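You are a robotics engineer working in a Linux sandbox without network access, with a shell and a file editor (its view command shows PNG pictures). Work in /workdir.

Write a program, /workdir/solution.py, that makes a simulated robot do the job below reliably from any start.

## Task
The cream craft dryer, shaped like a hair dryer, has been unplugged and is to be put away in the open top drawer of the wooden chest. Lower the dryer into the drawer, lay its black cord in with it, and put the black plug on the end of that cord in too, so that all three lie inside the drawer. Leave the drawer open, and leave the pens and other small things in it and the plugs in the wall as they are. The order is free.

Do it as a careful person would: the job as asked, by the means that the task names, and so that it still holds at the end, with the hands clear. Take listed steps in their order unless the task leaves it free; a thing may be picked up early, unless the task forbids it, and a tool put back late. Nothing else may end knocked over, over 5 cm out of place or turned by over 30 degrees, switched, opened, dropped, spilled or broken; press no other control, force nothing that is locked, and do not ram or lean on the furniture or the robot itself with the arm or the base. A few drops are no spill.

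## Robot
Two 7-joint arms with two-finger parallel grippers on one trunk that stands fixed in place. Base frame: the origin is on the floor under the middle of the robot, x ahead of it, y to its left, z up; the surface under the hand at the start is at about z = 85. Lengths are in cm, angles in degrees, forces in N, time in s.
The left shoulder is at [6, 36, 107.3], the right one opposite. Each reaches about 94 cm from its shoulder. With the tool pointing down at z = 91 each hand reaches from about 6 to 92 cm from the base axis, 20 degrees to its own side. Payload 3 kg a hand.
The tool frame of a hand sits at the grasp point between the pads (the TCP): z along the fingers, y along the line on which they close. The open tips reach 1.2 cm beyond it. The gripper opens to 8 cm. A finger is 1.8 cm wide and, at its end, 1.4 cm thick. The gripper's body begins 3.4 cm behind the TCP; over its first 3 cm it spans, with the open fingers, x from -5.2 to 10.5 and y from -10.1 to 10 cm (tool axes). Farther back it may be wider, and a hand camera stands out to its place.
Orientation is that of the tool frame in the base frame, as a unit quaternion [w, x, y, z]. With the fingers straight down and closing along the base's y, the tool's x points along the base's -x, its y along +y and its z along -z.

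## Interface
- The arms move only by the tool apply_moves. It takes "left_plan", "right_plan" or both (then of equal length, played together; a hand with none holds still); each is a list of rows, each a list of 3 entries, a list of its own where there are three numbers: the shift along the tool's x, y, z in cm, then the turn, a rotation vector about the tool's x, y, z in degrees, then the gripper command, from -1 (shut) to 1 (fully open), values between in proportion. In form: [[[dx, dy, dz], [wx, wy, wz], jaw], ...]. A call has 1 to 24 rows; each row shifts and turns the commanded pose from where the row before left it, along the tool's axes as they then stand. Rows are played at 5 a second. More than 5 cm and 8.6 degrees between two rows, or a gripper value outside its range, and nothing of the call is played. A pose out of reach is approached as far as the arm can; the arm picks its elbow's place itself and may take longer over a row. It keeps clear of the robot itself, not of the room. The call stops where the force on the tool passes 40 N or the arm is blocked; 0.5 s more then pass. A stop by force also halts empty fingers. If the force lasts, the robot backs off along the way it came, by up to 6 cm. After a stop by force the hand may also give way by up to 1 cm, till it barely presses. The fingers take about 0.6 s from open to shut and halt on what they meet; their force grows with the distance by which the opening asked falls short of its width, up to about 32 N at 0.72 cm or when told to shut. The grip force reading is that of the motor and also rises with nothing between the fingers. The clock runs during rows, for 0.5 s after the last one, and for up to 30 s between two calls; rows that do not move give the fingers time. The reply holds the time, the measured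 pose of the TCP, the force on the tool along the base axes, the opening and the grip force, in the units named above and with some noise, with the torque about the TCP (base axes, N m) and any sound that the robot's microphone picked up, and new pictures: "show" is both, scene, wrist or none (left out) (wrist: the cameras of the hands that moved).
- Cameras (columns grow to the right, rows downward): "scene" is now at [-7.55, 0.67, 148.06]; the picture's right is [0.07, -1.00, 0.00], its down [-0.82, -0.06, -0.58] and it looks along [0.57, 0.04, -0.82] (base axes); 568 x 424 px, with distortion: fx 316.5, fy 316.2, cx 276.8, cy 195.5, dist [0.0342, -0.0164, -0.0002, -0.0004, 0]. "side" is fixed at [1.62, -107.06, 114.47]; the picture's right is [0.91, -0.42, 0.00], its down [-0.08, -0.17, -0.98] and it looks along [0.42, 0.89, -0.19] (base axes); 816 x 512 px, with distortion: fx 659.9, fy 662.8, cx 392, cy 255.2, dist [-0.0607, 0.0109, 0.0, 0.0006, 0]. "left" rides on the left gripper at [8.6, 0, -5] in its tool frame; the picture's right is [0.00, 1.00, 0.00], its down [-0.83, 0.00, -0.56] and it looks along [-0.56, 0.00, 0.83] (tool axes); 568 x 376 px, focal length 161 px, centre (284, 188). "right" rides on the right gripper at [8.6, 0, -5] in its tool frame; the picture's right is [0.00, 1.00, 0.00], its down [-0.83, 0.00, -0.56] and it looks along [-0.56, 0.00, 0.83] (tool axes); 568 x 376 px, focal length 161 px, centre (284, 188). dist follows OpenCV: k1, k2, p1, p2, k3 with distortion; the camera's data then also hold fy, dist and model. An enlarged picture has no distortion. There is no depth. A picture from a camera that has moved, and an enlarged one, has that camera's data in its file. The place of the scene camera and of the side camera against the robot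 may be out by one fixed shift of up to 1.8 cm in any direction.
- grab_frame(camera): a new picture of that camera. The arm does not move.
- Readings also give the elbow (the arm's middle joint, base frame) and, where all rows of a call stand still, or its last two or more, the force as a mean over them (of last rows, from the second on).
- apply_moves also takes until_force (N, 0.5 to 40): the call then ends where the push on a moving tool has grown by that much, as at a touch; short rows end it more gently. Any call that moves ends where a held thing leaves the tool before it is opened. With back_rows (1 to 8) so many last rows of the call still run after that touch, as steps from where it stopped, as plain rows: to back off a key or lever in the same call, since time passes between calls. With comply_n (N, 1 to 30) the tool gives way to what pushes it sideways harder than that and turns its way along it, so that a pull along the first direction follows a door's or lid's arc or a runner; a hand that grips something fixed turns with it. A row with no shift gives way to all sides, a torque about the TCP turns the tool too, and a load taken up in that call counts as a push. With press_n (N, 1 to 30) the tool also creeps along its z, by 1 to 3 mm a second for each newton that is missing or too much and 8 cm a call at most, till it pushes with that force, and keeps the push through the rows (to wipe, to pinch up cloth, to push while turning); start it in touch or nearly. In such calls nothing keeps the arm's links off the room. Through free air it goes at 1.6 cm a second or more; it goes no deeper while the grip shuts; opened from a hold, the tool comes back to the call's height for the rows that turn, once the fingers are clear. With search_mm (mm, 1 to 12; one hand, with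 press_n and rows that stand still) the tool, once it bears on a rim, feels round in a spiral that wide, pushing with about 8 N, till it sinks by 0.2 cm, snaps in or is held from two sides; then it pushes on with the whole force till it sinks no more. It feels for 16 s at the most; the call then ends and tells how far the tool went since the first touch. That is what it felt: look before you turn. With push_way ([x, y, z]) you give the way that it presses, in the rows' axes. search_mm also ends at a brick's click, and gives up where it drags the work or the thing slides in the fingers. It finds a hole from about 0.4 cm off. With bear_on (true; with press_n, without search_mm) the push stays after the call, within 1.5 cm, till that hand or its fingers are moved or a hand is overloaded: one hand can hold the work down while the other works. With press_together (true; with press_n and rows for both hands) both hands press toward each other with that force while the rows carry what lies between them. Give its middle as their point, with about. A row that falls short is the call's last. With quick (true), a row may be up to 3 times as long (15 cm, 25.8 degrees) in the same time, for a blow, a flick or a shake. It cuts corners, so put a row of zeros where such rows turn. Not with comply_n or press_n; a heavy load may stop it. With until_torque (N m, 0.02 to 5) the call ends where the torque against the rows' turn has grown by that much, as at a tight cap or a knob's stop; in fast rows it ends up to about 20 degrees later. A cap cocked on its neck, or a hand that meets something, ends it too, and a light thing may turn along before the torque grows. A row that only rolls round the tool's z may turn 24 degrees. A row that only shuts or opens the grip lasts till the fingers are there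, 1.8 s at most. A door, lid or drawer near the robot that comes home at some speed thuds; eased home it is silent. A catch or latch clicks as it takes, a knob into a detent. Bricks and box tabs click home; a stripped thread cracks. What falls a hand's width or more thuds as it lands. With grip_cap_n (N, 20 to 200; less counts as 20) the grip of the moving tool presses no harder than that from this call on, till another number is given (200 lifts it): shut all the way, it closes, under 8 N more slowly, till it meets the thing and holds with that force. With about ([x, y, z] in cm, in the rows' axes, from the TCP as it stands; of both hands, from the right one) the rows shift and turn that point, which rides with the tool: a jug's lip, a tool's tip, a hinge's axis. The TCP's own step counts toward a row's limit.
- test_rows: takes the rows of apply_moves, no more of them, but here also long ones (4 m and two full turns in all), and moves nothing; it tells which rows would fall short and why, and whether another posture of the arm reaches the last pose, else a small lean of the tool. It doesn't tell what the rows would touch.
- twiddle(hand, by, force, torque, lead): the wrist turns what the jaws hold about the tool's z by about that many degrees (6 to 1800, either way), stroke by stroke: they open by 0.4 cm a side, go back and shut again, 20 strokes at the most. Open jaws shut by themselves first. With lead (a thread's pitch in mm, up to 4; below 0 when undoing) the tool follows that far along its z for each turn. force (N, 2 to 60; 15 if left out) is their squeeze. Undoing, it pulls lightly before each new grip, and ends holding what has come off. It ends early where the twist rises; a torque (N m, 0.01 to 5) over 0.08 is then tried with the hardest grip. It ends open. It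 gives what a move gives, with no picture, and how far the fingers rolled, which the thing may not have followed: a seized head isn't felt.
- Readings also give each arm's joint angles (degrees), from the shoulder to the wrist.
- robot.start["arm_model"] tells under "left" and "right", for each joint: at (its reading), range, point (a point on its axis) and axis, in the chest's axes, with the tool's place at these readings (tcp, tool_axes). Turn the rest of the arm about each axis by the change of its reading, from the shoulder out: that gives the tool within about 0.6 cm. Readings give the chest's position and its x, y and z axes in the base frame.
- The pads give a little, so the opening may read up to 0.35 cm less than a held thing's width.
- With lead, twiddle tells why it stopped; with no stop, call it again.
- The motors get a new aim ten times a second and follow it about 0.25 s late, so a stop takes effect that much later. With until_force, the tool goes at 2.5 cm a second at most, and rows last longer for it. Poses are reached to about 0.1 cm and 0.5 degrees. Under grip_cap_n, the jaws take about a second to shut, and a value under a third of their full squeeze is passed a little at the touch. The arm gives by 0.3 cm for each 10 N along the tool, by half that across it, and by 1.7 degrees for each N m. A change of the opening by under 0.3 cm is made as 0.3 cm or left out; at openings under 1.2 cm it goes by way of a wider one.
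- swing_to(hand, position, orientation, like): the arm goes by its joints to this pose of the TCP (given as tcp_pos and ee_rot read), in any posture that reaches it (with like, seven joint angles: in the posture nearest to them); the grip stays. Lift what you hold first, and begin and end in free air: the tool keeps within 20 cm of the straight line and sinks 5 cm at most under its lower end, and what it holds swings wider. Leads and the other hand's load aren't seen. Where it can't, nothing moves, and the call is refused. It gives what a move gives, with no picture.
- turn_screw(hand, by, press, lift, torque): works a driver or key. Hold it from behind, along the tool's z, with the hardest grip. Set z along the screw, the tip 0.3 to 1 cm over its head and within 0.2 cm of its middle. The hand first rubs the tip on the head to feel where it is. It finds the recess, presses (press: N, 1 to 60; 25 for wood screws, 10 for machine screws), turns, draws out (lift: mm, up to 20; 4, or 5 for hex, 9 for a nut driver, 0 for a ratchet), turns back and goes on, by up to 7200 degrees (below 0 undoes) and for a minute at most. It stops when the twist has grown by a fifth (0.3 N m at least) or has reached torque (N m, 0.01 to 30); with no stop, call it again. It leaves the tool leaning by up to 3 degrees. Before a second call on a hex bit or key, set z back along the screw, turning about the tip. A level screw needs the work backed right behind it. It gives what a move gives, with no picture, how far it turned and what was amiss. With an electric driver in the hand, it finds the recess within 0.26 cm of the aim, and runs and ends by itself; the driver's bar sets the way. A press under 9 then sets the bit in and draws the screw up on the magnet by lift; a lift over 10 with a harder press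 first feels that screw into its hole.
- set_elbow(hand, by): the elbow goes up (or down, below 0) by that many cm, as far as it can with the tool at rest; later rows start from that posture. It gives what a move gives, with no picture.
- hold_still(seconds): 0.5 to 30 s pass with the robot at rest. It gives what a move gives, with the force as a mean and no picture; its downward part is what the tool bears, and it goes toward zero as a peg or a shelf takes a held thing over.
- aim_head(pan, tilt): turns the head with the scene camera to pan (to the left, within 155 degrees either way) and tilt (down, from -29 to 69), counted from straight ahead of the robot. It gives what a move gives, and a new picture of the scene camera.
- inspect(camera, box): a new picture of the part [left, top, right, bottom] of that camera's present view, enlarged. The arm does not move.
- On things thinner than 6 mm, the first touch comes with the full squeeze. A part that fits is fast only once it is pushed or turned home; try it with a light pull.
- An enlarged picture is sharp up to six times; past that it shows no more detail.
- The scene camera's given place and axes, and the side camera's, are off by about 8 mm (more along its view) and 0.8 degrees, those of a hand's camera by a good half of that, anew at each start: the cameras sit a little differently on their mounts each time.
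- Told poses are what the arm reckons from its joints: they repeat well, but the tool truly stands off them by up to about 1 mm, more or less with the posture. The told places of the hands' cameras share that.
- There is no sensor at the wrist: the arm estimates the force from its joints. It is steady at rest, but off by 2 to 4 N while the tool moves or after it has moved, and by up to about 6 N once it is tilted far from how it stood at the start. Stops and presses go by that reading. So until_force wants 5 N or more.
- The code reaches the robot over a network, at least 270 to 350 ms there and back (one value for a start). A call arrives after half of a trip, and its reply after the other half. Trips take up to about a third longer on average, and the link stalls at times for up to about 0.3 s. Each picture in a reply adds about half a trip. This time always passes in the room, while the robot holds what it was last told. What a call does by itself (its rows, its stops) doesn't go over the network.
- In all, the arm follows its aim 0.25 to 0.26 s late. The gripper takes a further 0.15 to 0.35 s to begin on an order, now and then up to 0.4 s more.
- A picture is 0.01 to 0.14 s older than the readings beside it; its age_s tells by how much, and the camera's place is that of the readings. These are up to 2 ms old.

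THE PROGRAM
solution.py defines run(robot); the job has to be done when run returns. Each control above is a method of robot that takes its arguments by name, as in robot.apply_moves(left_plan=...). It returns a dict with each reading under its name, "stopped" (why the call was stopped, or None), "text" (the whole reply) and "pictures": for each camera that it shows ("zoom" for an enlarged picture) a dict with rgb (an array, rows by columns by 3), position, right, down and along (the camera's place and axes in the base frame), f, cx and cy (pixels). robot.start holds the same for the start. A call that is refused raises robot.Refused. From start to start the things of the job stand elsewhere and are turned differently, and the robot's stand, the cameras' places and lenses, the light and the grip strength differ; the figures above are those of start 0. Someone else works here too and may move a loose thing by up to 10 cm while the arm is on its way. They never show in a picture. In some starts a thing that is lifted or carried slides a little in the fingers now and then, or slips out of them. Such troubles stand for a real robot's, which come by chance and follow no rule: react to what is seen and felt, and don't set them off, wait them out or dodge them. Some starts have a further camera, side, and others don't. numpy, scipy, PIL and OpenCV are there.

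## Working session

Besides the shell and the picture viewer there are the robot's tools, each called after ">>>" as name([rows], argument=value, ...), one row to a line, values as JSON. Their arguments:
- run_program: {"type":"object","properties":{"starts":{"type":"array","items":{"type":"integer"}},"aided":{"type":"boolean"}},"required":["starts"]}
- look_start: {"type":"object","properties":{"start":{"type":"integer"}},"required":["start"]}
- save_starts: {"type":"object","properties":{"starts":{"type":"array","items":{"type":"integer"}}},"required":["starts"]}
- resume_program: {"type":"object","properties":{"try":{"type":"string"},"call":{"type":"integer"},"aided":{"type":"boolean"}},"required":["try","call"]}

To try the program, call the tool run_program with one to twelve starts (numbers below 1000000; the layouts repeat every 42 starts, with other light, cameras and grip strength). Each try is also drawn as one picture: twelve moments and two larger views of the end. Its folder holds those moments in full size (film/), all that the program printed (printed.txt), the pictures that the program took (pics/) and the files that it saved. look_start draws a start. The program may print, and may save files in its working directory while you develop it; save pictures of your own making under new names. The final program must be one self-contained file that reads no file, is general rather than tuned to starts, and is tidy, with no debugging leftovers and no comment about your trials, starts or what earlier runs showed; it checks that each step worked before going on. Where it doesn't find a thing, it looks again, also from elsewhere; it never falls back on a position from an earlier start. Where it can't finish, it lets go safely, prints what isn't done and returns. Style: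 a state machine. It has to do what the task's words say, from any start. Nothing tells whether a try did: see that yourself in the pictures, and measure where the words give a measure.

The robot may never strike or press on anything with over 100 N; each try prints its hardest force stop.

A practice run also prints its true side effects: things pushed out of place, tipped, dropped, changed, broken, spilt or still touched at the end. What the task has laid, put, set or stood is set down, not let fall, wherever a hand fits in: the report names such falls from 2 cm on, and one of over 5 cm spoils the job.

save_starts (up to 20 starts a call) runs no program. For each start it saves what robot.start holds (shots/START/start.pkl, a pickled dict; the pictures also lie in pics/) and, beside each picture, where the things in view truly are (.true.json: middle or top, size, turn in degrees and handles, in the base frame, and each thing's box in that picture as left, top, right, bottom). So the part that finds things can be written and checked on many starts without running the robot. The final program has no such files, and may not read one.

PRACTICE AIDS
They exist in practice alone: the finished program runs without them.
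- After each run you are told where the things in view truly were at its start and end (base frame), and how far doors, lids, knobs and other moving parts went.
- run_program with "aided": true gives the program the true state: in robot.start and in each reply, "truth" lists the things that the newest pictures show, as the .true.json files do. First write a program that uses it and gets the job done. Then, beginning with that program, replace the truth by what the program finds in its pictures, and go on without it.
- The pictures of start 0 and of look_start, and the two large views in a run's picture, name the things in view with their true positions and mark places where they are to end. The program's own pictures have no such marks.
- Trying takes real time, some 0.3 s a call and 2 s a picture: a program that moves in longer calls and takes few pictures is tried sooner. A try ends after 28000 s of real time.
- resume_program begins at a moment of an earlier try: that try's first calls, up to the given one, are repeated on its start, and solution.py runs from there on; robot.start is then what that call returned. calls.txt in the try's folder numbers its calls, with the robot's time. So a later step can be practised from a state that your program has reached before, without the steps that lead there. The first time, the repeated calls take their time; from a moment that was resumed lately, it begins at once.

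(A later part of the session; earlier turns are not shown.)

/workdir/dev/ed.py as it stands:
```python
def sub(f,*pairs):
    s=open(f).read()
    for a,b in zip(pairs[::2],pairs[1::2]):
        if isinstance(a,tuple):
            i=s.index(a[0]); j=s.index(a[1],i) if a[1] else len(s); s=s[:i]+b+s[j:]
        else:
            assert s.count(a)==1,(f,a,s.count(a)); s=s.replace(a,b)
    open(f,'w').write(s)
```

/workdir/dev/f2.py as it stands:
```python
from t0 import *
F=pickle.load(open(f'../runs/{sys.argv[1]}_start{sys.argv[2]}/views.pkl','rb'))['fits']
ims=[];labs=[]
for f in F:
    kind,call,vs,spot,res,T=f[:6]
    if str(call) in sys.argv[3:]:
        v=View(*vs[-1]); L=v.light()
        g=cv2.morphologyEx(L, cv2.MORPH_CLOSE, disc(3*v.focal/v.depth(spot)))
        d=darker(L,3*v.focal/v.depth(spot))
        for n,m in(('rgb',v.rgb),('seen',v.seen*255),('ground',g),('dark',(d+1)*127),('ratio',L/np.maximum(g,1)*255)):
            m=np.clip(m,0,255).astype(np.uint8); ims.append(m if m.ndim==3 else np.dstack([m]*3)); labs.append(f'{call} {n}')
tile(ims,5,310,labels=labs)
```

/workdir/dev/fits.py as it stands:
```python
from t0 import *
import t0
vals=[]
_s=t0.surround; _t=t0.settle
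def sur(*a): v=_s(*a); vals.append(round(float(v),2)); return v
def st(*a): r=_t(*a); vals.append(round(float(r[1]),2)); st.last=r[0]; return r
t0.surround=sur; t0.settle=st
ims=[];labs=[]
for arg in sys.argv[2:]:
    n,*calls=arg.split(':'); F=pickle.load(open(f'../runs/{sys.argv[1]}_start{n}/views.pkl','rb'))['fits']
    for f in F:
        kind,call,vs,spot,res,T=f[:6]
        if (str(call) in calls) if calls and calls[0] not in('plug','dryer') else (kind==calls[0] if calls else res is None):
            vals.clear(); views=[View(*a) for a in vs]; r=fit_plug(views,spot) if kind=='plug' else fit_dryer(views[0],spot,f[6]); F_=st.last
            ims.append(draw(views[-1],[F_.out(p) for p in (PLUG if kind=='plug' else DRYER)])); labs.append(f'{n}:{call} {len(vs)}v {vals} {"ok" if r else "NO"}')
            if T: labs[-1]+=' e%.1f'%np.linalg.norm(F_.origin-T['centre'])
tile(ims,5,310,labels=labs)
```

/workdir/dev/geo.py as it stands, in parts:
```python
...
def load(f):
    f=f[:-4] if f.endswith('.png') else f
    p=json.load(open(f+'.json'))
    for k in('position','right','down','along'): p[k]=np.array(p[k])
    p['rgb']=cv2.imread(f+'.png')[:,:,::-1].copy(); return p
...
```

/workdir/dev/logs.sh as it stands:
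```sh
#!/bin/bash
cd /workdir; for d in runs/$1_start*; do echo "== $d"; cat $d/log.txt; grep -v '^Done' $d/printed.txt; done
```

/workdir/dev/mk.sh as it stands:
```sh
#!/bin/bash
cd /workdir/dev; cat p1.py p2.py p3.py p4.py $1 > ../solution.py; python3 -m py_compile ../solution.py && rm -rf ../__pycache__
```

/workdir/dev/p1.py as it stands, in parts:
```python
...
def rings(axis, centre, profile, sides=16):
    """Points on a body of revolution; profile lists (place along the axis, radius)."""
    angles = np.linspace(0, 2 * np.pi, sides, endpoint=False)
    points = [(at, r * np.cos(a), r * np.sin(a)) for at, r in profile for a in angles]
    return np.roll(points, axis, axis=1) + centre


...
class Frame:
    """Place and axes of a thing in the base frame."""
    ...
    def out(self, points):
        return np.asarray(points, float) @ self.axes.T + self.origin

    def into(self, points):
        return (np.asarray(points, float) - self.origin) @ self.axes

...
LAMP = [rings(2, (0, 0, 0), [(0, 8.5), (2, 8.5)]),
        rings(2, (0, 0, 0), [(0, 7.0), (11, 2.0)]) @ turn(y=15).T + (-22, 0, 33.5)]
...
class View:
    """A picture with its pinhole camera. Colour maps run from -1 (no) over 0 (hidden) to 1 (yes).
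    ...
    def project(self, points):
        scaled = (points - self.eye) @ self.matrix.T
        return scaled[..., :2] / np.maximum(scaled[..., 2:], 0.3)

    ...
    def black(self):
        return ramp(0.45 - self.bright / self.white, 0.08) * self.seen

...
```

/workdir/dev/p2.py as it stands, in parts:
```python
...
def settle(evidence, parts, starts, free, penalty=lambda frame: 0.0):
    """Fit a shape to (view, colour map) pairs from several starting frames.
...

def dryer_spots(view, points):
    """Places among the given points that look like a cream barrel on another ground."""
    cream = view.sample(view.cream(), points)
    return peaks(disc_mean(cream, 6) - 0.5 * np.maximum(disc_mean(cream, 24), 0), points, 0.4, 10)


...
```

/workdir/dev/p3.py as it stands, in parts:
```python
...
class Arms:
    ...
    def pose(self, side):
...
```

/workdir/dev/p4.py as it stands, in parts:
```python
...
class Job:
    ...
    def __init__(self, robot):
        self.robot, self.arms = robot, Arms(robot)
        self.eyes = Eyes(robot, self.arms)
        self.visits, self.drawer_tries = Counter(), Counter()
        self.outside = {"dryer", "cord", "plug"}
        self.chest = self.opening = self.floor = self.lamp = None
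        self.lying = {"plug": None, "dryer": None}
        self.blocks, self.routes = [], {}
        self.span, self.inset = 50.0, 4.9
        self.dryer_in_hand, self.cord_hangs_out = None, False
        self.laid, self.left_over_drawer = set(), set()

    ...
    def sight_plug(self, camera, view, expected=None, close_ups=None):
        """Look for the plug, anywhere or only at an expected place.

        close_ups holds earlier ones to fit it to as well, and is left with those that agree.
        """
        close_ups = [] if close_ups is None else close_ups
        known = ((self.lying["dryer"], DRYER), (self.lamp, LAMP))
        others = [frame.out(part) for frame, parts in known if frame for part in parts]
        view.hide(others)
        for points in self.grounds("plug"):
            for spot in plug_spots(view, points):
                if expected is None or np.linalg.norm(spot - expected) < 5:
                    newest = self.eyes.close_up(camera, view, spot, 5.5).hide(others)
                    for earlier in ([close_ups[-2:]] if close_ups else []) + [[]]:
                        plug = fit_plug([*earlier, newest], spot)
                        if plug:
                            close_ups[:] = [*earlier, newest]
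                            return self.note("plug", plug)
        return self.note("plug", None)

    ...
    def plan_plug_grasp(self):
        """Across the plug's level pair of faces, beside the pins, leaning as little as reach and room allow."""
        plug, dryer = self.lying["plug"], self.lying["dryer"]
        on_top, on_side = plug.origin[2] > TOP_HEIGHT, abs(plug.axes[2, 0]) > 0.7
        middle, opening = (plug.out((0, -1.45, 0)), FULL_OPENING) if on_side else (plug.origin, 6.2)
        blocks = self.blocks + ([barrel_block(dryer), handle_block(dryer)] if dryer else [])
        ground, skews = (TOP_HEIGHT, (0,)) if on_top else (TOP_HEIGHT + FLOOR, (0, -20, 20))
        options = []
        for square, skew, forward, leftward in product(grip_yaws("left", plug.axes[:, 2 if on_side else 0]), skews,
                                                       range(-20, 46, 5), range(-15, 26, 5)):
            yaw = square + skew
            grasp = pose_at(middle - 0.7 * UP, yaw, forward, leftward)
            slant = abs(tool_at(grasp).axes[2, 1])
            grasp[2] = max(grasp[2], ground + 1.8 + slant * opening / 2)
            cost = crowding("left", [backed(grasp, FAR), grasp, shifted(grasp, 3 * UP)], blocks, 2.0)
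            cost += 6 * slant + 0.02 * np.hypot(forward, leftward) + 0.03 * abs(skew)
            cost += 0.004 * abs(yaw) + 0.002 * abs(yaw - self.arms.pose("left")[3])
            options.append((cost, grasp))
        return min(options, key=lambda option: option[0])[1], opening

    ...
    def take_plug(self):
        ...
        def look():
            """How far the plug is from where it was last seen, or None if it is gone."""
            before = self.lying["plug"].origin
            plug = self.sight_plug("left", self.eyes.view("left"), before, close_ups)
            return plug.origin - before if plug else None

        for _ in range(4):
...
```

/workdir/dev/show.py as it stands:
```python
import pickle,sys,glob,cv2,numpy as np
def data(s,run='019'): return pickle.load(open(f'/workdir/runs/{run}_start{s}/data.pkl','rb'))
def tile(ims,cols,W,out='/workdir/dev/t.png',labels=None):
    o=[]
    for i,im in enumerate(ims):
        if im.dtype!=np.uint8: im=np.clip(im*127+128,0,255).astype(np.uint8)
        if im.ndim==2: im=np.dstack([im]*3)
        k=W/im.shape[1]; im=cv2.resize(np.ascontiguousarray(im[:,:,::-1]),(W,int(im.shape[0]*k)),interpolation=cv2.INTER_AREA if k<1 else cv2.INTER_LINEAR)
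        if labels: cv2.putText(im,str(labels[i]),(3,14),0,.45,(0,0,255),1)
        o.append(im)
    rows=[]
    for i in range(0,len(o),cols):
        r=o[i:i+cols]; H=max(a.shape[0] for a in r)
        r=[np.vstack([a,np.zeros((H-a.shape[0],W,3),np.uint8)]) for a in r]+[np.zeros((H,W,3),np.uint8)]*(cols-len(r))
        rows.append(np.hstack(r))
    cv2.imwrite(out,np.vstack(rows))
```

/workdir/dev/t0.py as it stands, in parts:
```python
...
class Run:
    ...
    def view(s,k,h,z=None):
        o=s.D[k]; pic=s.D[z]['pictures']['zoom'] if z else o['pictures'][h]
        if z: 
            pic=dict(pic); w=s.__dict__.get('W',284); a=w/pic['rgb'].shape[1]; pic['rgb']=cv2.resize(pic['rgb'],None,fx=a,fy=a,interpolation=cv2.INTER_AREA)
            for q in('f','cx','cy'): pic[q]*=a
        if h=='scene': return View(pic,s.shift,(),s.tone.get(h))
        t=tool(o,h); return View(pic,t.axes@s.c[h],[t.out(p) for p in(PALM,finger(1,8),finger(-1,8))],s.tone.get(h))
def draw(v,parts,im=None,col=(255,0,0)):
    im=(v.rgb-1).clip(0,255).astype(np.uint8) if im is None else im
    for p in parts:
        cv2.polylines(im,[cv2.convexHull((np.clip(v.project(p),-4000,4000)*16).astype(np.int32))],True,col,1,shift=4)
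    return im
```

View /workdir/dev/t.png

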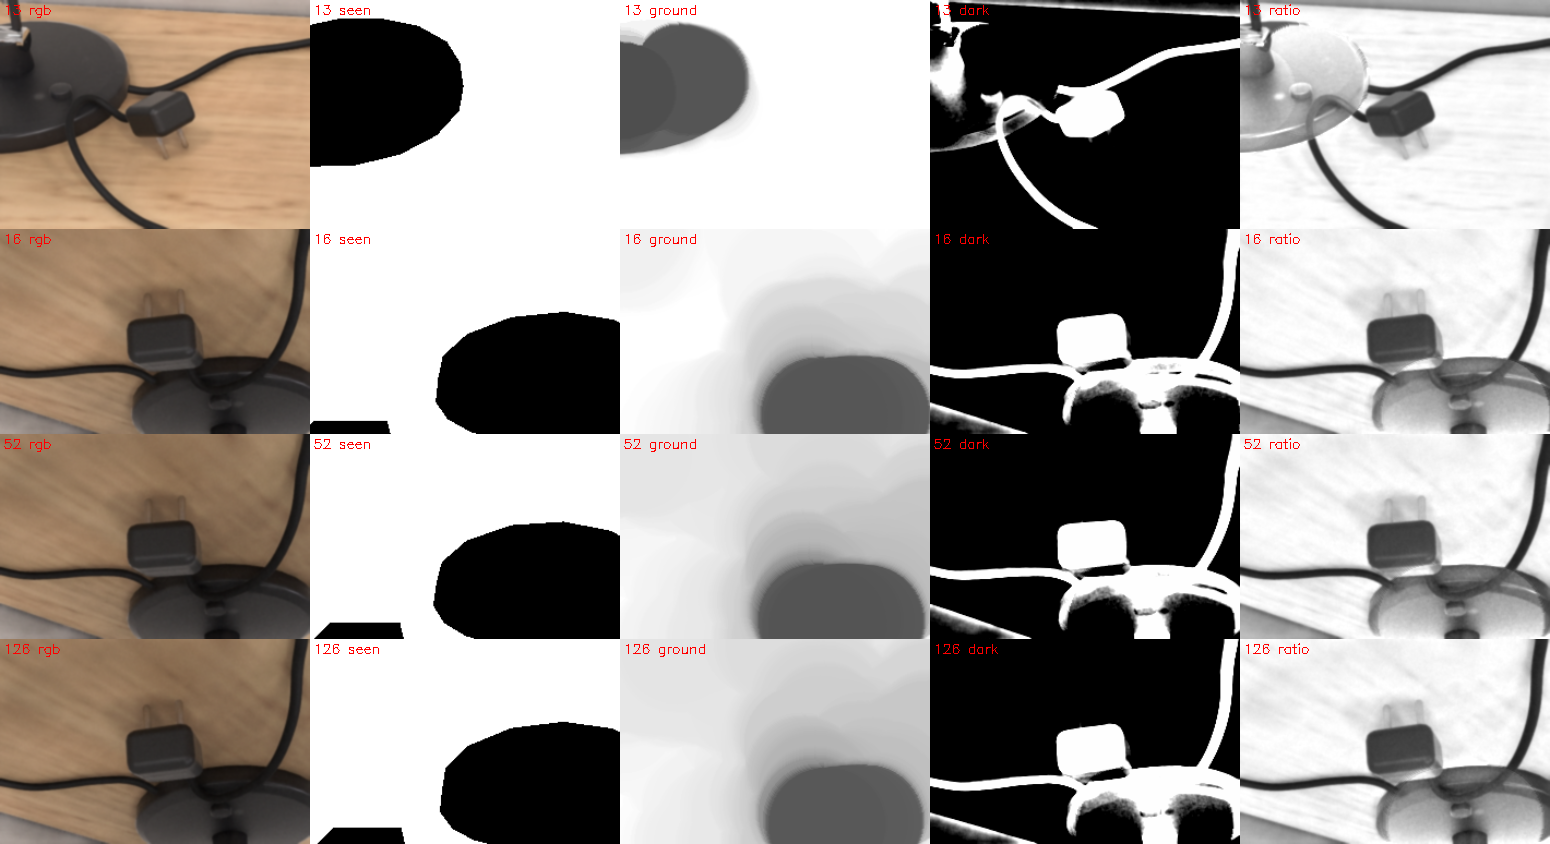

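```bash
cd /workdir/dev; cat > l1.py <<'E'
from t0 import *
import glob
ims=[];labs=[]
for d in sorted(glob.glob('../runs/04[0-8]_start*/views.pkl'))[::4][:18]+['../runs/050_start288/views.pkl']:
    P=pickle.load(open(d,'rb'))
    vs,c,o,T=P['views'][0]; chest=Frame(*c)
    f=[f for f in P['fits'] if f[0]=='plug']
    if not f: continue
    hid=f[0][2][0][2]; foot=[h for h in hid if h.shape==(32,3) and abs(h[:,2].min()-85)<1.5]
    if not foot: print(d,'no foot'); continue
    foot=foot[0]; lamp0=Frame((*foot.mean(0)[:2],85),np.eye(3))
    views=[View(*a) for h,a in vs]
    res=[]
    for r in (7,7.5,8,8.5):
        fr,fill=settle([(v,v.black()) for v in views],[rings(2,(0,0,0),[(0,r),(2,r)])],[lamp0],(1,1,0,0,0,0))
        res.append((chest.into(fr.origin)[:2].round(1).tolist(),round(fill,2)))
    print(d[8:20],'scene',chest.into(lamp0.origin)[:2].round(1),res)
    v=views[2]; im=draw(v,[foot]); im=draw(v,[fr.out(rings(2,(0,0,0),[(0,8),(2,8)]))],im,(0,255,0)); p=v.project(lamp0.origin).astype(int)
    ims.append(cv2.resize(im[max(p[1]-50,0):p[1]+50,max(p[0]-70,0):p[0]+70],None,fx=3,fy=3)); labs.append(d[8:20])
tile(ims,5,310,labels=labs)
E
python3 l1.py
```

```text
043_start139 scene [36.5 27.7] [([36.0, 28.5], np.float64(0.59)), ([36.4, 28.3], np.float64(0.55)), ([37.1, 28.3], np.float64(0.48)), ([37.6, 28.5], np.float64(0.42))]
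047_start133 scene [35.6 32.7] [([33.9, 32.5], np.float64(0.35)), ([34.5, 32.6], np.float64(0.31)), ([35.0, 32.7], np.float64(0.28)), ([35.7, 32.8], np.float64(0.25))]
047_start40/ scene [36.5 30.5] [([34.3, 30.4], np.float64(0.51)), ([34.0, 30.6], np.float64(0.46)), ([34.6, 30.9], np.float64(0.4)), ([35.5, 30.6], np.float64(0.35))]
048_start224 scene [37.2 26.7] [([35.8, 27.6], np.float64(0.57)), ([36.2, 27.4], np.float64(0.52)), ([36.7, 27.4], np.float64(0.45)), ([37.4, 27.6], np.float64(0.37))]
050_start288 scene [34.7 27.7] [([37.1, 30.6], np.float64(0.08)), ([37.4, 30.6], np.float64(0.08)), ([38.0, 30.4], np.float64(0.07)), ([38.8, 30.4], np.float64(0.06))]
```

View /workdir/dev/t.png

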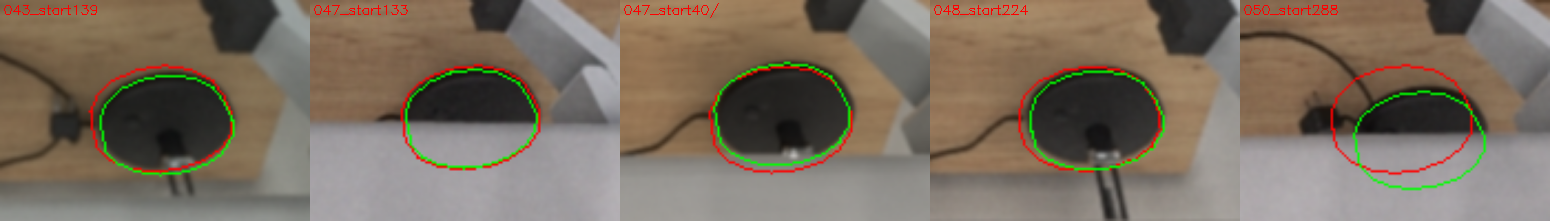

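```bash
cd /workdir/dev; python3 - <<'E'
from ed import sub
sub('p2.py','''def dryer_spots(view, points):''','''def lamp_in(view, lamp):
    """The lamp, shifted a little so that its foot lies where this view shows it."""
    def penalty(frame):
        return np.sum((frame.origin - lamp.origin) ** 2)

    return settle([(view, view.black())], LAMP[:1], [lamp], (1, 1, 0, 0, 0, 0), penalty)[0]


def dryer_spots(view, points):''')
sub('p4.py','''(self.lamp, LAMP))''','''(self.lamp and lamp_in(view, self.lamp), LAMP))''',
'''        self.blocks, self.routes = [], {}
''','''        self.blocks, self.routes, self.blind_grasps = [], {}, []
''',
'''        """Across the plug's level pair of faces, beside the pins, leaning as little as reach and room allow."""
''','''        """Across the plug's level pair of faces, beside the pins, leaning as little as reach and room allow.

        A way of coming at it from which the hand's camera has failed to make it out is shunned.
        """
''',
'''            cost += 0.004 * abs(yaw) + 0.002 * abs(yaw - self.arms.pose("left")[3])
''','''            cost += 0.004 * abs(yaw) + 0.002 * abs(yaw - self.arms.pose("left")[3])
            cost += any(np.linalg.norm((grasp - blind) / (5, 5, 5, 60, 16, 16)) < 1 for blind in self.blind_grasps)
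''',
'''            return plug.origin - before if plug else None
''','''            if plug is None:
                self.blind_grasps.append(grasp)
            return plug.origin - before if plug else None
''')
E
cat > l2.py <<'E'
from t0 import *
import glob,time
# foot outline refit on saved plug close-ups' parent views is not stored; use overview views for a sanity check of the refit
ims=[];labs=[]
for d in sorted(glob.glob('../runs/04[0-8]_start*/views.pkl'))[::2]+['../runs/050_start288/views.pkl']:
    P=pickle.load(open(d,'rb'))
    vs,c,o,T=P['views'][0]; chest=Frame(*c)
    f=[f for f in P['fits'] if f[0]=='plug']
    if not f: continue
    hid=f[0][2][0][2]; foot=[h for h in hid if h.shape==(32,3) and abs(h[:,2].min()-85)<1.5][0]
    lamp0=Frame((*foot.mean(0)[:2],85),np.eye(3))
    out=[]
    for k in (0,2):
        v=View(*vs[k][1]); t=time.time(); l=lamp_in(v,lamp0); out.append(((l.origin-lamp0.origin)[:2].round(1).tolist(),round(time.time()-t,2)))
        im=draw(v,[foot]); im=draw(v,[l.out(LAMP[0])],im,(0,255,0)); p=v.project(lamp0.origin).astype(int)
        ims.append(cv2.resize(im[max(p[1]-50,0):p[1]+50,max(p[0]-70,0):p[0]+70],None,fx=3,fy=3)); labs.append(d[8:20])
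    print(d[8:20],out)
tile(ims,6,250,labels=labs)
E
python3 l2.py; ./mk.sh dbg.py
```

```text
043_start139 [([1.7, 0.6], 0.03), ([1.2, 0.8], 0.03)]
043_start97/ [([0.4, 0.0], 0.03), ([0.3, 0.0], 0.02)]
047_start133 [([0.2, 0.2], 0.02), ([0.0, 0.3], 0.02)]
047_start215 [([1.1, 0.7], 0.02), ([0.9, 1.0], 0.02)]
047_start40/ [([-0.2, 0.3], 0.02), ([-0.8, 0.6], 0.02)]
048_start171 [([0.0, 1.4], 0.02), ([0.0, 1.8], 0.03)]
048_start224 [([0.3, 0.6], 0.02), ([0.1, 0.6], 0.02)]
048_start91/ [([1.2, 1.0], 0.03), ([1.2, 1.3], 0.02)]
050_start288 [([3.4, 2.0], 0.03), ([2.9, 0.5], 0.03)]
```

>>> run_program(starts=[288,36,330,139,284], aided=true)

```text
start 288: the program ran to its end; ended at 176 s after 79 calls; force stops 0; side effects: none; picture: runs/051_start288/film.png
truly, at the start (base frame, cm): craft dryer middle [82.5, -5.1, 90.9], turned 0.0 degrees; top craft chest drawer inside top [54.2, 20.0, 63.6], turned -90.0 degrees; craft dryer cord middle [79.2, 14.4, 87.2]; craft dryer plug middle [89.5, 36.4, 87.0], turned 146.0 degrees; light box power button middle [68.8, -14.5, 87.2], slid to -0.0 (shut 0.0, open 0.2); dryer switch middle [78.8, -7.8, 91.5], slid to 0.0 (shut 0.0, open 1.4); rubber stamp middle [70.0, 60.0, 88.9], turned 0.0 degrees; light box middle [82.8, 2.0, 86.1], turned -90.0 degrees; top craft chest drawer middle [47.5, 20.0, 68.1], slid to 30.0 (shut 0.0, open 39.3); eraser middle [56.9, -7.1, 64.1], turned -91.0 degrees; desk lamp middle [85.9, 50.0, 107.8], turned -90.0 degrees
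truly, at the end (base frame, cm): craft dryer middle [54.3, -3.3, 67.1], turned 0.0 degrees; top craft chest drawer inside top [54.2, 20.0, 63.6], turned -90.0 degrees; craft dryer cord middle [48.2, 15.7, 64.4]; craft dryer plug middle [54.1, 43.8, 65.5], turned -141.0 degrees
truly, parts that move: light box power button slides from 0 (shut) to 2 (open) mm: -0 at the start, -0 to -0 on the way, -0 at the end; dryer switch slides from 0 (shut) to 14 (open) mm: 0 at the start, 0 to 0 on the way, -0 at the end; top craft chest drawer slides from 0 (shut) to 393 (open) mm: 300 at the start, 300 to 300 on the way, 300 at the end; desk lamp switch slides from 0 (shut) to 2 (open) mm: -0 at the start, -0 to -0 on the way, -0 at the end; middle craft chest drawer slides from 0 (shut) to 393 (open) mm: 0 at the start, 0 to 0 on the way, 0 at the end
Done: the dryer, its cord and its plug lie inside the drawer.

start 36: the program ran to its end; ended at 143 s after 61 calls; force stops 0; side effects: none; picture: runs/051_start36/film.png
truly, at the start (base frame, cm): craft dryer middle [82.5, -5.1, 90.9], turned 0.0 degrees; top craft chest drawer inside top [54.2, 20.0, 63.6], turned -90.0 degrees; craft dryer cord middle [79.2, 14.4, 87.2]; craft dryer plug middle [89.5, 36.4, 87.0], turned 146.0 degrees; dryer switch middle [78.8, -7.8, 91.5], slid to 0.0 (shut 0.0, open 1.4); light box power button middle [68.8, -14.5, 87.2], slid to -0.0 (shut 0.0, open 0.2); light box middle [82.8, 2.0, 86.1], turned -90.0 degrees; light box plug middle [108.8, -14.0, 100.0], turned -90.0 degrees; light box cord middle [105.0, -9.0, 87.8]; rubber stamp middle [70.0, 60.0, 88.9], turned 0.0 degrees; eraser middle [56.9, -7.1, 64.1], turned -91.0 degrees; desk fan vanes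 middle [86.1, -49.0, 111.5], turned to 0.0 degrees (shut 0.0, open 180.0); top craft chest drawer middle [47.5, 20.0, 68.1], slid to 30.0 (shut 0.0, open 39.3); highlighter middle [66.1, 4.7, 64.4], turned -95.0 degrees; desk fan speed dial middle [83.3, -49.0, 89.7], turned to 0.0 degrees (shut 0.0, open 120.0); desk fan middle [90.3, -49.0, 104.9], turned -90.0 degrees
truly, at the end (base frame, cm): craft dryer middle [54.3, -3.2, 67.2], turned 0.0 degrees; top craft chest drawer inside top [54.2, 20.0, 63.6], turned -90.0 degrees; craft dryer cord middle [49.1, 17.4, 64.3]; craft dryer plug middle [55.6, 41.9, 65.5], turned 150.0 degrees
truly, parts that move: dryer switch slides from 0 (shut) to 14 (open) mm: 0 at the start, 0 to 0 on the way, 0 at the end; light box power button slides from 0 (shut) to 2 (open) mm: -0 at the start, -0 to -0 on the way, -0 at the end; desk fan vanes turns from 0 (shut) to 180 (open) degrees: 0 at the start, 0 to 0 on the way, 0 at the end; top craft chest drawer slides from 0 (shut) to 393 (open) mm: 300 at the start, 300 to 300 on the way, 300 at the end; desk fan speed dial turns from 0 (shut) to 120 (open) degrees: 0 at the start, 0 to 0 on the way, 0 at the end; desk lamp switch slides from 0 (shut) to 2 (open) mm: -0 at the start, -0 to -0 on the way, -0 at the end; middle craft chest drawer slides from 0 (shut) to 393 (open) mm: 0 at the start, 0 to 0 on the way, 0 at the end
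Done: the dryer, its cord and its plug lie inside the drawer.

start 330: the program ran to its end; ended at 228 s after 102 calls; force stops 0; side effects: none; picture: runs/051_start330/film.png
truly, at the start (base frame, cm): craft dryer middle [82.5, -5.1, 90.9], turned 0.0 degrees; top craft chest drawer inside top [54.2, 20.0, 63.6], turned -90.0 degrees; craft dryer cord middle [79.2, 14.4, 87.2]; craft dryer plug middle [89.5, 36.4, 87.0], turned 146.0 degrees; light box power button middle [68.8, -14.5, 87.2], slid to -0.0 (shut 0.0, open 0.2); dryer switch middle [78.8, -7.8, 91.5], slid to 0.0 (shut 0.0, open 1.4); light box middle [82.8, 2.0, 86.1], turned -90.0 degrees; rubber stamp middle [70.0, 60.0, 88.9], turned 0.0 degrees
truly, at the end (base frame, cm): craft dryer middle [54.1, -2.1, 67.2], turned 0.0 degrees; top craft chest drawer inside top [54.2, 20.0, 63.6], turned -90.0 degrees; craft dryer cord middle [49.4, 18.6, 64.3]; craft dryer plug middle [56.7, 43.0, 65.5], turned 157.0 degrees
truly, parts that move: light box power button slides from 0 (shut) to 2 (open) mm: -0 at the start, -0 to -0 on the way, -0 at the end; dryer switch slides from 0 (shut) to 14 (open) mm: 0 at the start, 0 to 0 on the way, 0 at the end; top craft chest drawer slides from 0 (shut) to 393 (open) mm: 300 at the start, 300 to 300 on the way, 300 at the end; desk lamp switch slides from 0 (shut) to 2 (open) mm: -0 at the start, -0 to -0 on the way, -0 at the end
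Done: the dryer, its cord and its plug lie inside the drawer.

start 139: the program ran to its end; ended at 202 s after 92 calls; force stops 0; side effects: none; picture: runs/051_start139/film.png
truly, at the start (base frame, cm): craft dryer middle [77.5, -15.1, 90.9], turned 0.0 degrees; top craft chest drawer inside top [49.2, 10.0, 63.6], turned -90.0 degrees; craft dryer cord middle [75.7, 2.3, 87.3]; craft dryer plug middle [87.2, 27.3, 86.9], turned 89.0 degrees; light box power button middle [63.8, -24.5, 87.2], slid to -0.0 (shut 0.0, open 0.2); dryer switch middle [73.8, -17.8, 91.5], slid to 0.0 (shut 0.0, open 1.4); light box middle [77.8, -8.0, 86.1], turned -90.0 degrees; rubber stamp middle [65.0, 50.0, 88.9], turned 0.0 degrees; eraser middle [51.9, -17.1, 64.1], turned -91.0 degrees; desk fan vanes middle [81.1, -59.0, 111.5], turned to 0.0 degrees (shut 0.0, open 180.0); top craft chest drawer middle [42.5, 10.0, 68.1], slid to 30.0 (shut 0.0, open 39.3); desk fan speed dial middle [78.3, -59.0, 89.7], turned to 0.0 degrees (shut 0.0, open 120.0)
truly, at the end (base frame, cm): craft dryer middle [49.5, -12.4, 67.2], turned 0.0 degrees; top craft chest drawer inside top [49.2, 10.0, 63.6], turned -90.0 degrees; craft dryer cord middle [43.0, 6.0, 64.5]; craft dryer plug middle [49.1, 33.4, 65.5], turned 97.0 degrees; rubber stamp middle [65.0, 50.0, 88.9], turned 0.0 degrees
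truly, parts that move: light box power button slides from 0 (shut) to 2 (open) mm: -0 at the start, -0 to -0 on the way, -0 at the end; dryer switch slides from 0 (shut) to 14 (open) mm: 0 at the start, 0 to 0 on the way, 0 at the end; desk fan vanes turns from 0 (shut) to 180 (open) degrees: 0 at the start, 0 to 0 on the way, 0 at the end; top craft chest drawer slides from 0 (shut) to 393 (open) mm: 300 at the start, 300 to 300 on the way, 300 at the end; desk fan speed dial turns from 0 (shut) to 120 (open) degrees: 0 at the start, 0 to 0 on the way, 0 at the end; desk lamp switch slides from 0 (shut) to 2 (open) mm: -0 at the start, -0 to -0 on the way, -0 at the end
Done: the dryer, its cord and its plug lie inside the drawer.

start 284: the program ran to its end; ended at 249 s after 110 calls; force stops 0; side effects: none; picture: runs/051_start284/film.png
truly, at the start (base frame, cm): craft dryer middle [77.5, -10.1, 90.9], turned 0.0 degrees; top craft chest drawer inside top [49.2, 15.0, 63.6], turned -90.0 degrees; craft dryer cord middle [58.5, 1.9, 84.9]; craft dryer plug middle [62.7, 22.0, 87.1], turned 61.0 degrees; light box power button middle [63.8, -19.5, 87.2], slid to -0.0 (shut 0.0, open 0.2); dryer switch middle [73.8, -12.8, 91.5], slid to 0.0 (shut 0.0, open 1.4); rubber stamp middle [65.0, 55.0, 88.9], turned 0.0 degrees; desk lamp middle [80.9, 45.0, 107.8], turned -90.0 degrees; light box middle [77.8, -3.0, 86.1], turned -90.0 degrees; desk fan vanes middle [81.1, -54.0, 111.5], turned to 0.0 degrees (shut 0.0, open 180.0); desk lamp switch middle [88.1, 40.3, 87.2], slid to -0.0 (shut 0.0, open 0.2); desk fan speed dial middle [78.3, -54.0, 89.7], turned to 0.0 degrees (shut 0.0, open 120.0); desk fan middle [85.3, -54.0,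 104.9], turned -90.0 degrees; light box plug middle [103.8, -19.0, 100.0], turned -90.0 degrees
truly, at the end (base frame, cm): craft dryer middle [49.4, -7.5, 67.3], turned 1.0 degrees; top craft chest drawer inside top [49.2, 15.0, 63.6], turned -90.0 degrees; craft dryer cord middle [41.9, 3.6, 65.4]; craft dryer plug middle [40.4, 24.7, 65.7], turned 116.0 degrees; rubber stamp middle [65.0, 55.0, 88.9], turned 0.0 degrees; pencil middle [36.6, 36.3, 63.9], turned -149.0 degrees
truly, parts that move: light box power button slides from 0 (shut) to 2 (open) mm: -0 at the start, -0 to -0 on the way, -0 at the end; dryer switch slides from 0 (shut) to 14 (open) mm: 0 at the start, 0 to 0 on the way, 0 at the end; desk fan vanes turns from 0 (shut) to 180 (open) degrees: 0 at the start, 0 to 0 on the way, 0 at the end; desk lamp switch slides from 0 (shut) to 2 (open) mm: -0 at the start, -0 to -0 on the way, -0 at the end; desk fan speed dial turns from 0 (shut) to 120 (open) degrees: 0 at the start, 0 to 0 on the way, 0 at the end; top craft chest drawer slides from 0 (shut) to 393 (open) mm: 300 at the start, 300 to 300 on the way, 300 at the end; middle craft chest drawer slides from 0 (shut) to 393 (open) mm: 0 at the start, 0 to 0 on the way, 0 at the end
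Done: the dryer, its cord and its plug lie inside the drawer.
```

```bash
cd /workdir/dev; ./logs.sh 051
```

```text
== runs/051_start139
  plug (32.4 17.3 1.8|-181 45 0) off [ 0.4  0.  -0.1] w 3.58 
  plug (10.2 13.4 1.8|-4 0 0) off [ 0.8 -0.  -0.1] w 3.58 
  dryer (22.3 -20.1 6.6|-0 10 0) off [ 0.1 -0.1  0.4] w 7.2 
  rel l (-5.8 23.6 -18.8|-4 4 0)  
  rel r (-5.7 -17.4 -17.1|0 10 1)  
  d p SURVEY@13 p p p p TAKE_P@39 p FIND@43 p p TAKE_P@55 d d TAKE_D@62 CARRY@63 LOWER@64 SET_DO@80 p FIND@83 d FIND@85 CHECK@92 t=202
  END cordtop 66.6 plug (-6.0 23.3 -19.5|) ok
== runs/051_start284
  plug (7.5 6.9 2.5|-31 0 0) off [ 0.1 -0.2  0.4] w 3.57 
  STOP 30 62.8 stopped in row 8 (left hand): the held thing left the tool;  ('l', [10.0, 12.5, 5.9], [-1.0, 0.8, 1.2], 0.0)
  plug (10.6 12.8 1.9|-9 15 0) off [ 0.8 -0.1  0. ] w 3.57 
  dryer (22.2 -20.0 6.5|-1 10 0) off [ 0.1 -0.1  0.3] w 7.18 
  STOP 58 125.0 stopped in row 8 (left hand): the held thing left the tool;  ('l', [-0.3, 23.7, 9.5], [-0.7, 0.8, 0.7], 0.0) ('r', [-0.2, -17.3, 9.5], [-1.0, -0.3, -5.3], 7.18)
  rel r (-5.9 -17.3 -17.0|-0 10 -0)   pencil1 3.9 -28; pencil0 2.5 15; marker pen 2.1 10;
  plug (-19.6 12.3 -19.6|-155 -20 -10) off [-0.3 -0.2 -0.3] w 3.57 
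  rel l (-15.1 9.6 -19.5|-155 -20 -10)   pencil1 3.9 -28; pencil0 2.7 16; marker pen 2.1 10;
  !d !d !d !d p SURVEY@13 p p p p TAKE_P@34 p FIND@37 p p TAKE_P@48 d FIND@50 d d TAKE_D@57 CARRY@62 p FIND@65 CARRY@66 LOWER@67 SET_DO@74 d FIND@76 p p TAKE_P@89 CARRY@89 LOWER@90 SET_DO@100 p FIND@103 CHECK@110 t=249
  END pencil1 3.9 -28; pencil0 2.7 16; marker pen 2.1 10; cordtop 67.0 plug (-14.9 9.8 -19.3|) ok
== runs/051_start288
  plug (30.0 17.4 1.9|-124 15 25) off [ 0.2  0.2 -0.1] w 3.56 
  dryer (22.7 -19.2 6.6|0 18 0) off [-0.1 -0.1  0.4] w 7.19 
  rel l (-5.0 24.7 -18.1|-15 4 -0)  
  rel r (-5.4 -17.3 -16.5|0 16 0)   pencil1 0.7 2; marker pen 0.5 3;
  d p SURVEY@13 !p TAKE_P@19 !p p FIND@25 p p TAKE_P@37 d d TAKE_D@44 CARRY@45 LOWER@46 SET_DO@67 p FIND@70 d FIND@72 CHECK@79 t=176
  END pencil1 0.7 2; marker pen 0.5 3; cordtop 66.0 plug (-5.5 24.7 -19.5|) ok
== runs/051_start330
  plug (29.8 16.6 2.2|-126 15 20) off [0.3 0.4 0.2] w 3.59 
  plug (10.3 13.0 1.8|56 0 0) off [ 0.3  0.6 -0.1] w 3.56 
  dryer (22.2 -20.1 6.6|0 18 0) off [-0.2 -0.   0.4] w 7.21 
  rel l (-5.7 24.7 -19.4|15 4 -0)  
  rel r (-6.0 -17.2 -16.9|-0 16 -0)  
  d p SURVEY@13 p !p !p TAKE_P@22 p FIND@25 p p p p TAKE_P@51 p FIND@54 p p TAKE_P@65 d d TAKE_D@72 CARRY@73 LOWER@74 SET_DO@90 p FIND@93 d FIND@95 CHECK@102 t=227
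  END cordtop 65.9 plug (-3.3 22.8 -19.5|) ok
== runs/051_start36
  plug (30.0 16.6 2.0|53 15 15) off [ 0.3  0.4 -0. ] w 3.61 
  dryer (22.6 -20.1 6.6|0 18 0) off [ 0.  -0.   0.4] w 7.2 
  rel l (-5.5 23.7 -19.0|15 4 0)  
  rel r (-5.6 -18.2 -16.9|0 16 0)  
  d p SURVEY@13 p p TAKE_P@24 d d TAKE_D@31 CARRY@32 LOWER@33 SET_DO@49 p FIND@52 d FIND@54 CHECK@61 t=143
  END cordtop 65.9 plug (-4.3 21.8 -19.5|) ok
```

View /workdir/runs/051_start284/film.png

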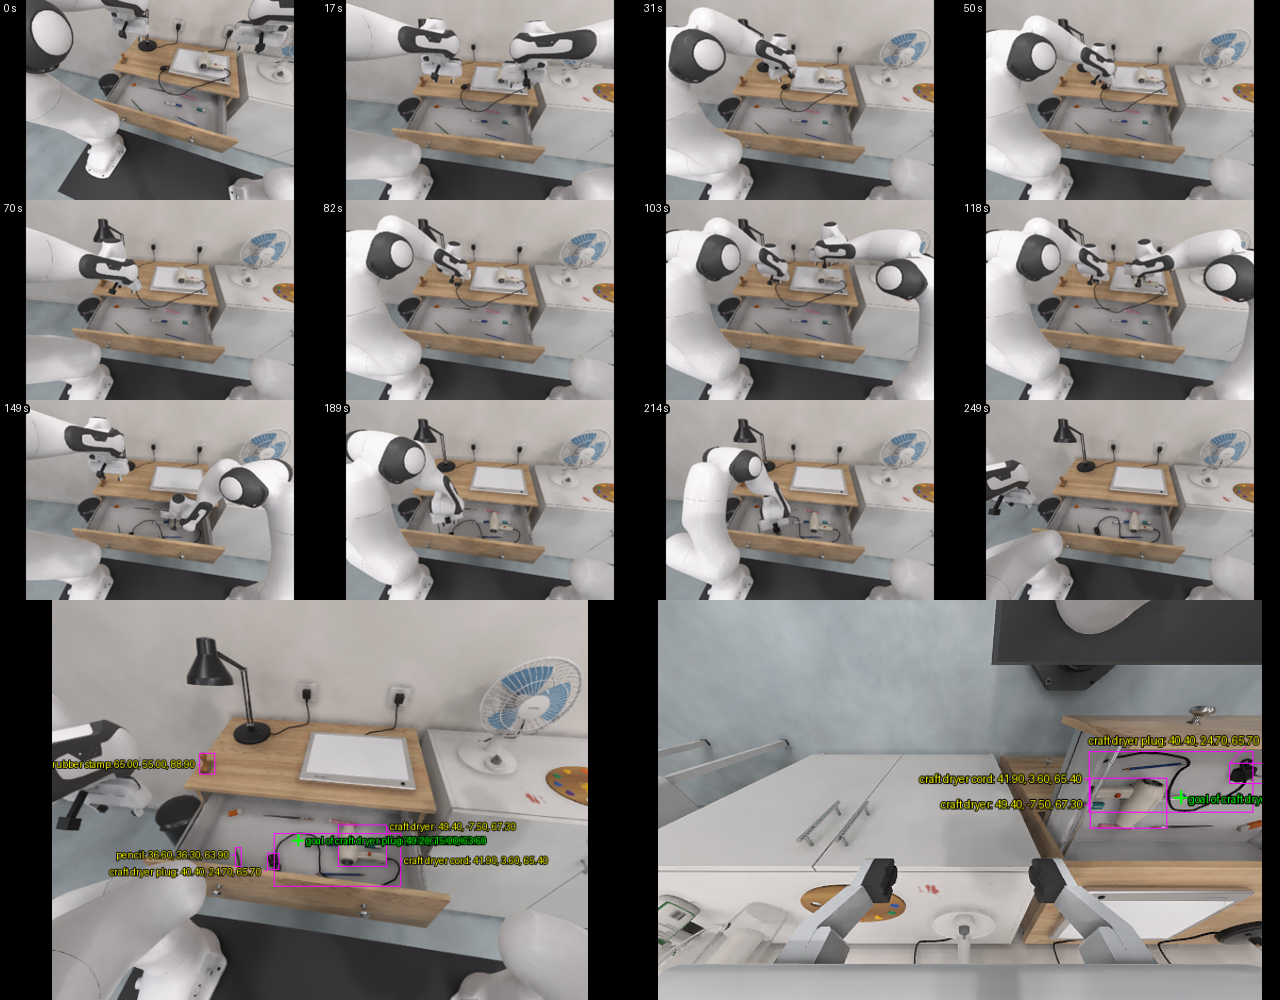

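```bash
cd /workdir/dev; python3 fits.py 051 288:plug 330:plug; cp t.png u.png; python3 - <<'E'
import pickle
for n in (288,330):
    F=pickle.load(open(f'../runs/051_start{n}/views.pkl','rb'))['fits']
    print(n,[(f[0][0],f[1],f[4] is not None) for f in F])
E
python3 f2.py 051 288 16 28 31; cp t.png A.png; python3 f2.py 051 330 16 19; cp t.png B.png; python3 -c "
from PIL import Image
a,b=Image.open('A.png'),Image.open('B.png'); c=Image.new('RGB',(a.width,a.height+b.height)); c.paste(a,(0,0)); c.paste(b,(0,a.height)); c.save('t.png')"
```

```text
288 [('d', 12, True), ('p', 13, True), ('p', 16, False), ('p', 22, False), ('p', 25, True), ('p', 29, True), ('p', 32, True), ('d', 39, True), ('d', 41, True), ('p', 70, True), ('d', 72, True)]
330 [('d', 12, True), ('p', 13, True), ('p', 16, True), ('p', 19, False), ('p', 19, False), ('p', 25, True), ('p', 28, True), ('p', 31, True), ('p', 35, True), ('p', 38, True), ('p', 54, True), ('p', 57, True), ('p', 60, True), ('d', 67, True), ('d', 69, True), ('p', 93, True), ('d', 95, True)]
```

View /workdir/dev/u.png

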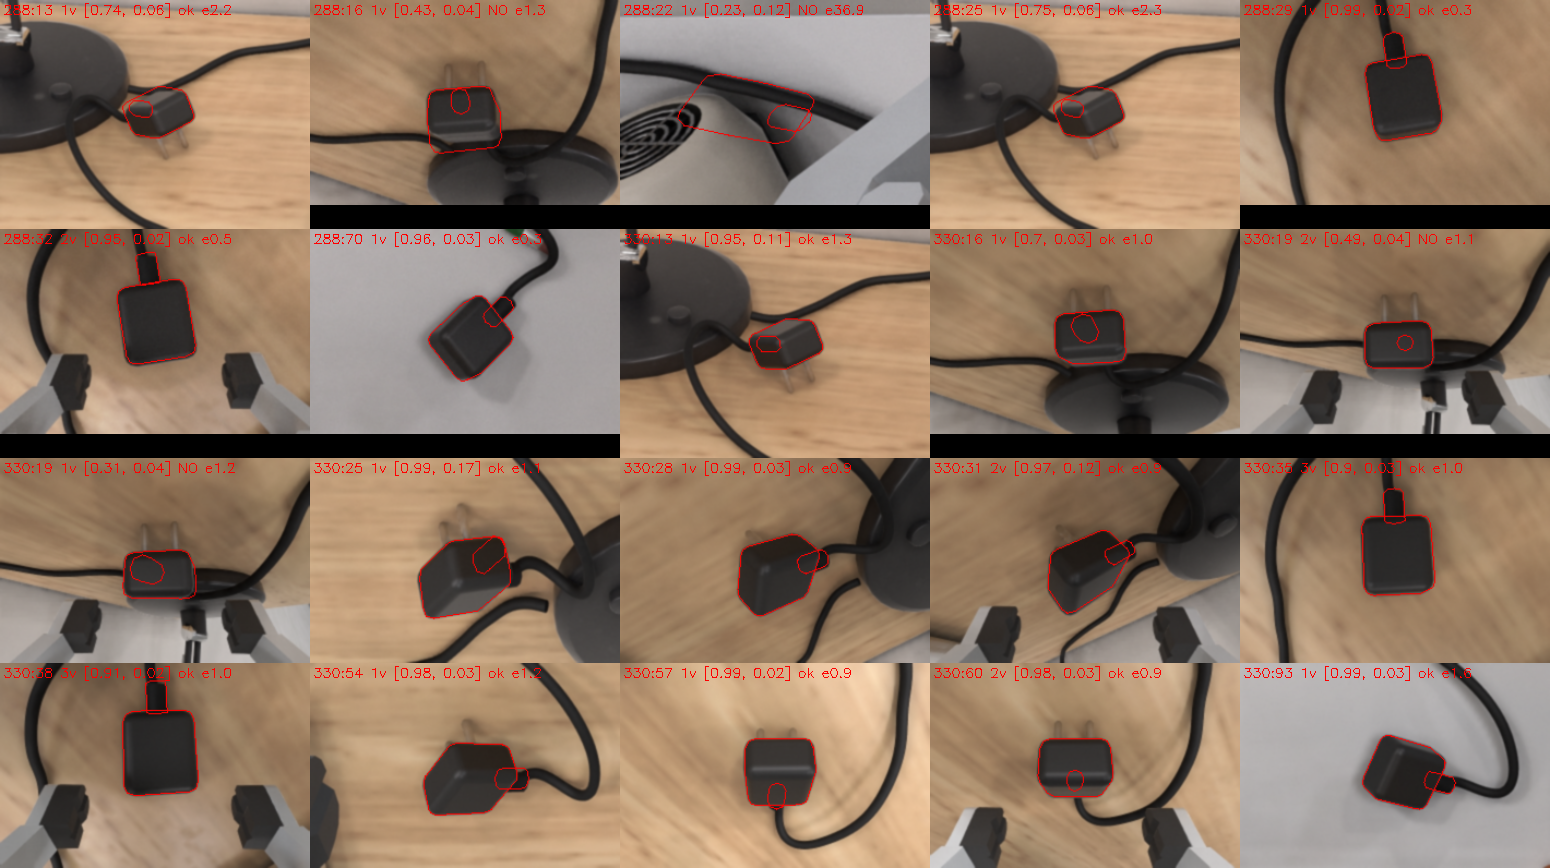

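View /workdir/dev/t.png

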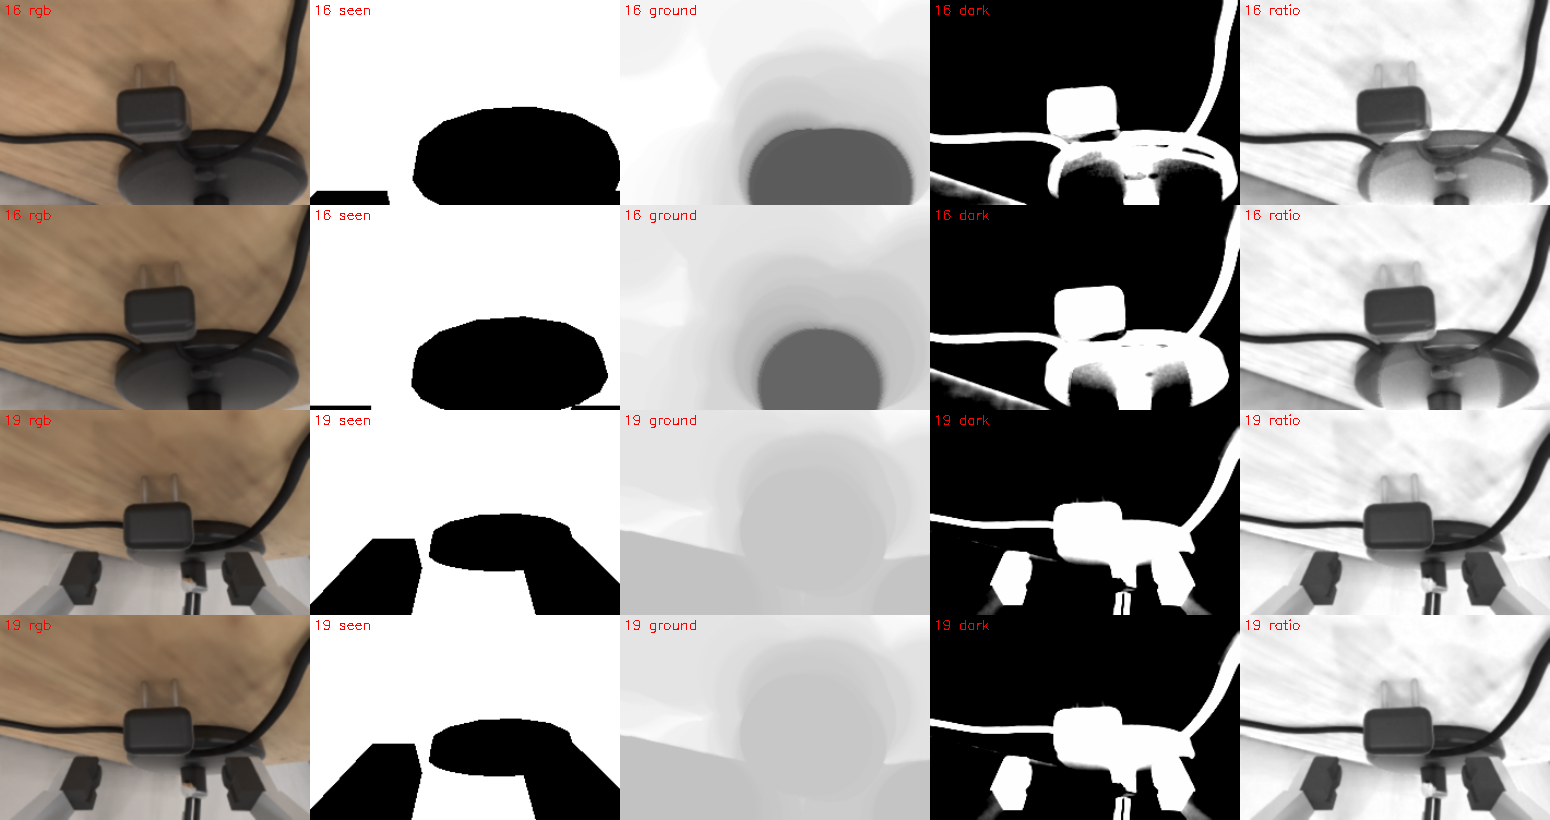

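```bash
cd /workdir/dev; ./mk.sh; cp ../solution.py clean_v4.py; awk 'length>120{print FILENAME": "FNR": "length}' ../solution.py; diff clean_v3.py clean_v4.py; python3 -m pyflakes ../solution.py 2>&1 | head
```

```text
327a328,335
> def lamp_in(view, lamp):
>     """The lamp, shifted a little so that its foot lies where this view shows it."""
>     def penalty(frame):
>         return np.sum((frame.origin - lamp.origin) ** 2)
> 
>     return settle([(view, view.black())], LAMP[:1], [lamp], (1, 1, 0, 0, 0, 0), penalty)[0]
> 
> 
694c702
<         self.blocks, self.routes = [], {}
---
>         self.blocks, self.routes, self.blind_grasps = [], {}, []
806c814
<         known = ((self.lying["dryer"], DRYER), (self.lamp, LAMP))
---
>         known = ((self.lying["dryer"], DRYER), (self.lamp and lamp_in(view, self.lamp), LAMP))
852c860,863
<         """Across the plug's level pair of faces, beside the pins, leaning as little as reach and room allow."""
---
>         """Across the plug's level pair of faces, beside the pins, leaning as little as reach and room allow.
> 
>         A way of coming at it from which the hand's camera has failed to make it out is shunned.
>         """
867a879
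>             cost += any(np.linalg.norm((grasp - blind) / (5, 5, 5, 60, 16, 16)) < 1 for blind in self.blind_grasps)
1115a1128,1129
>             if plug is None:
>                 self.blind_grasps.append(grasp)
python3.13: No module named pyflakes
```

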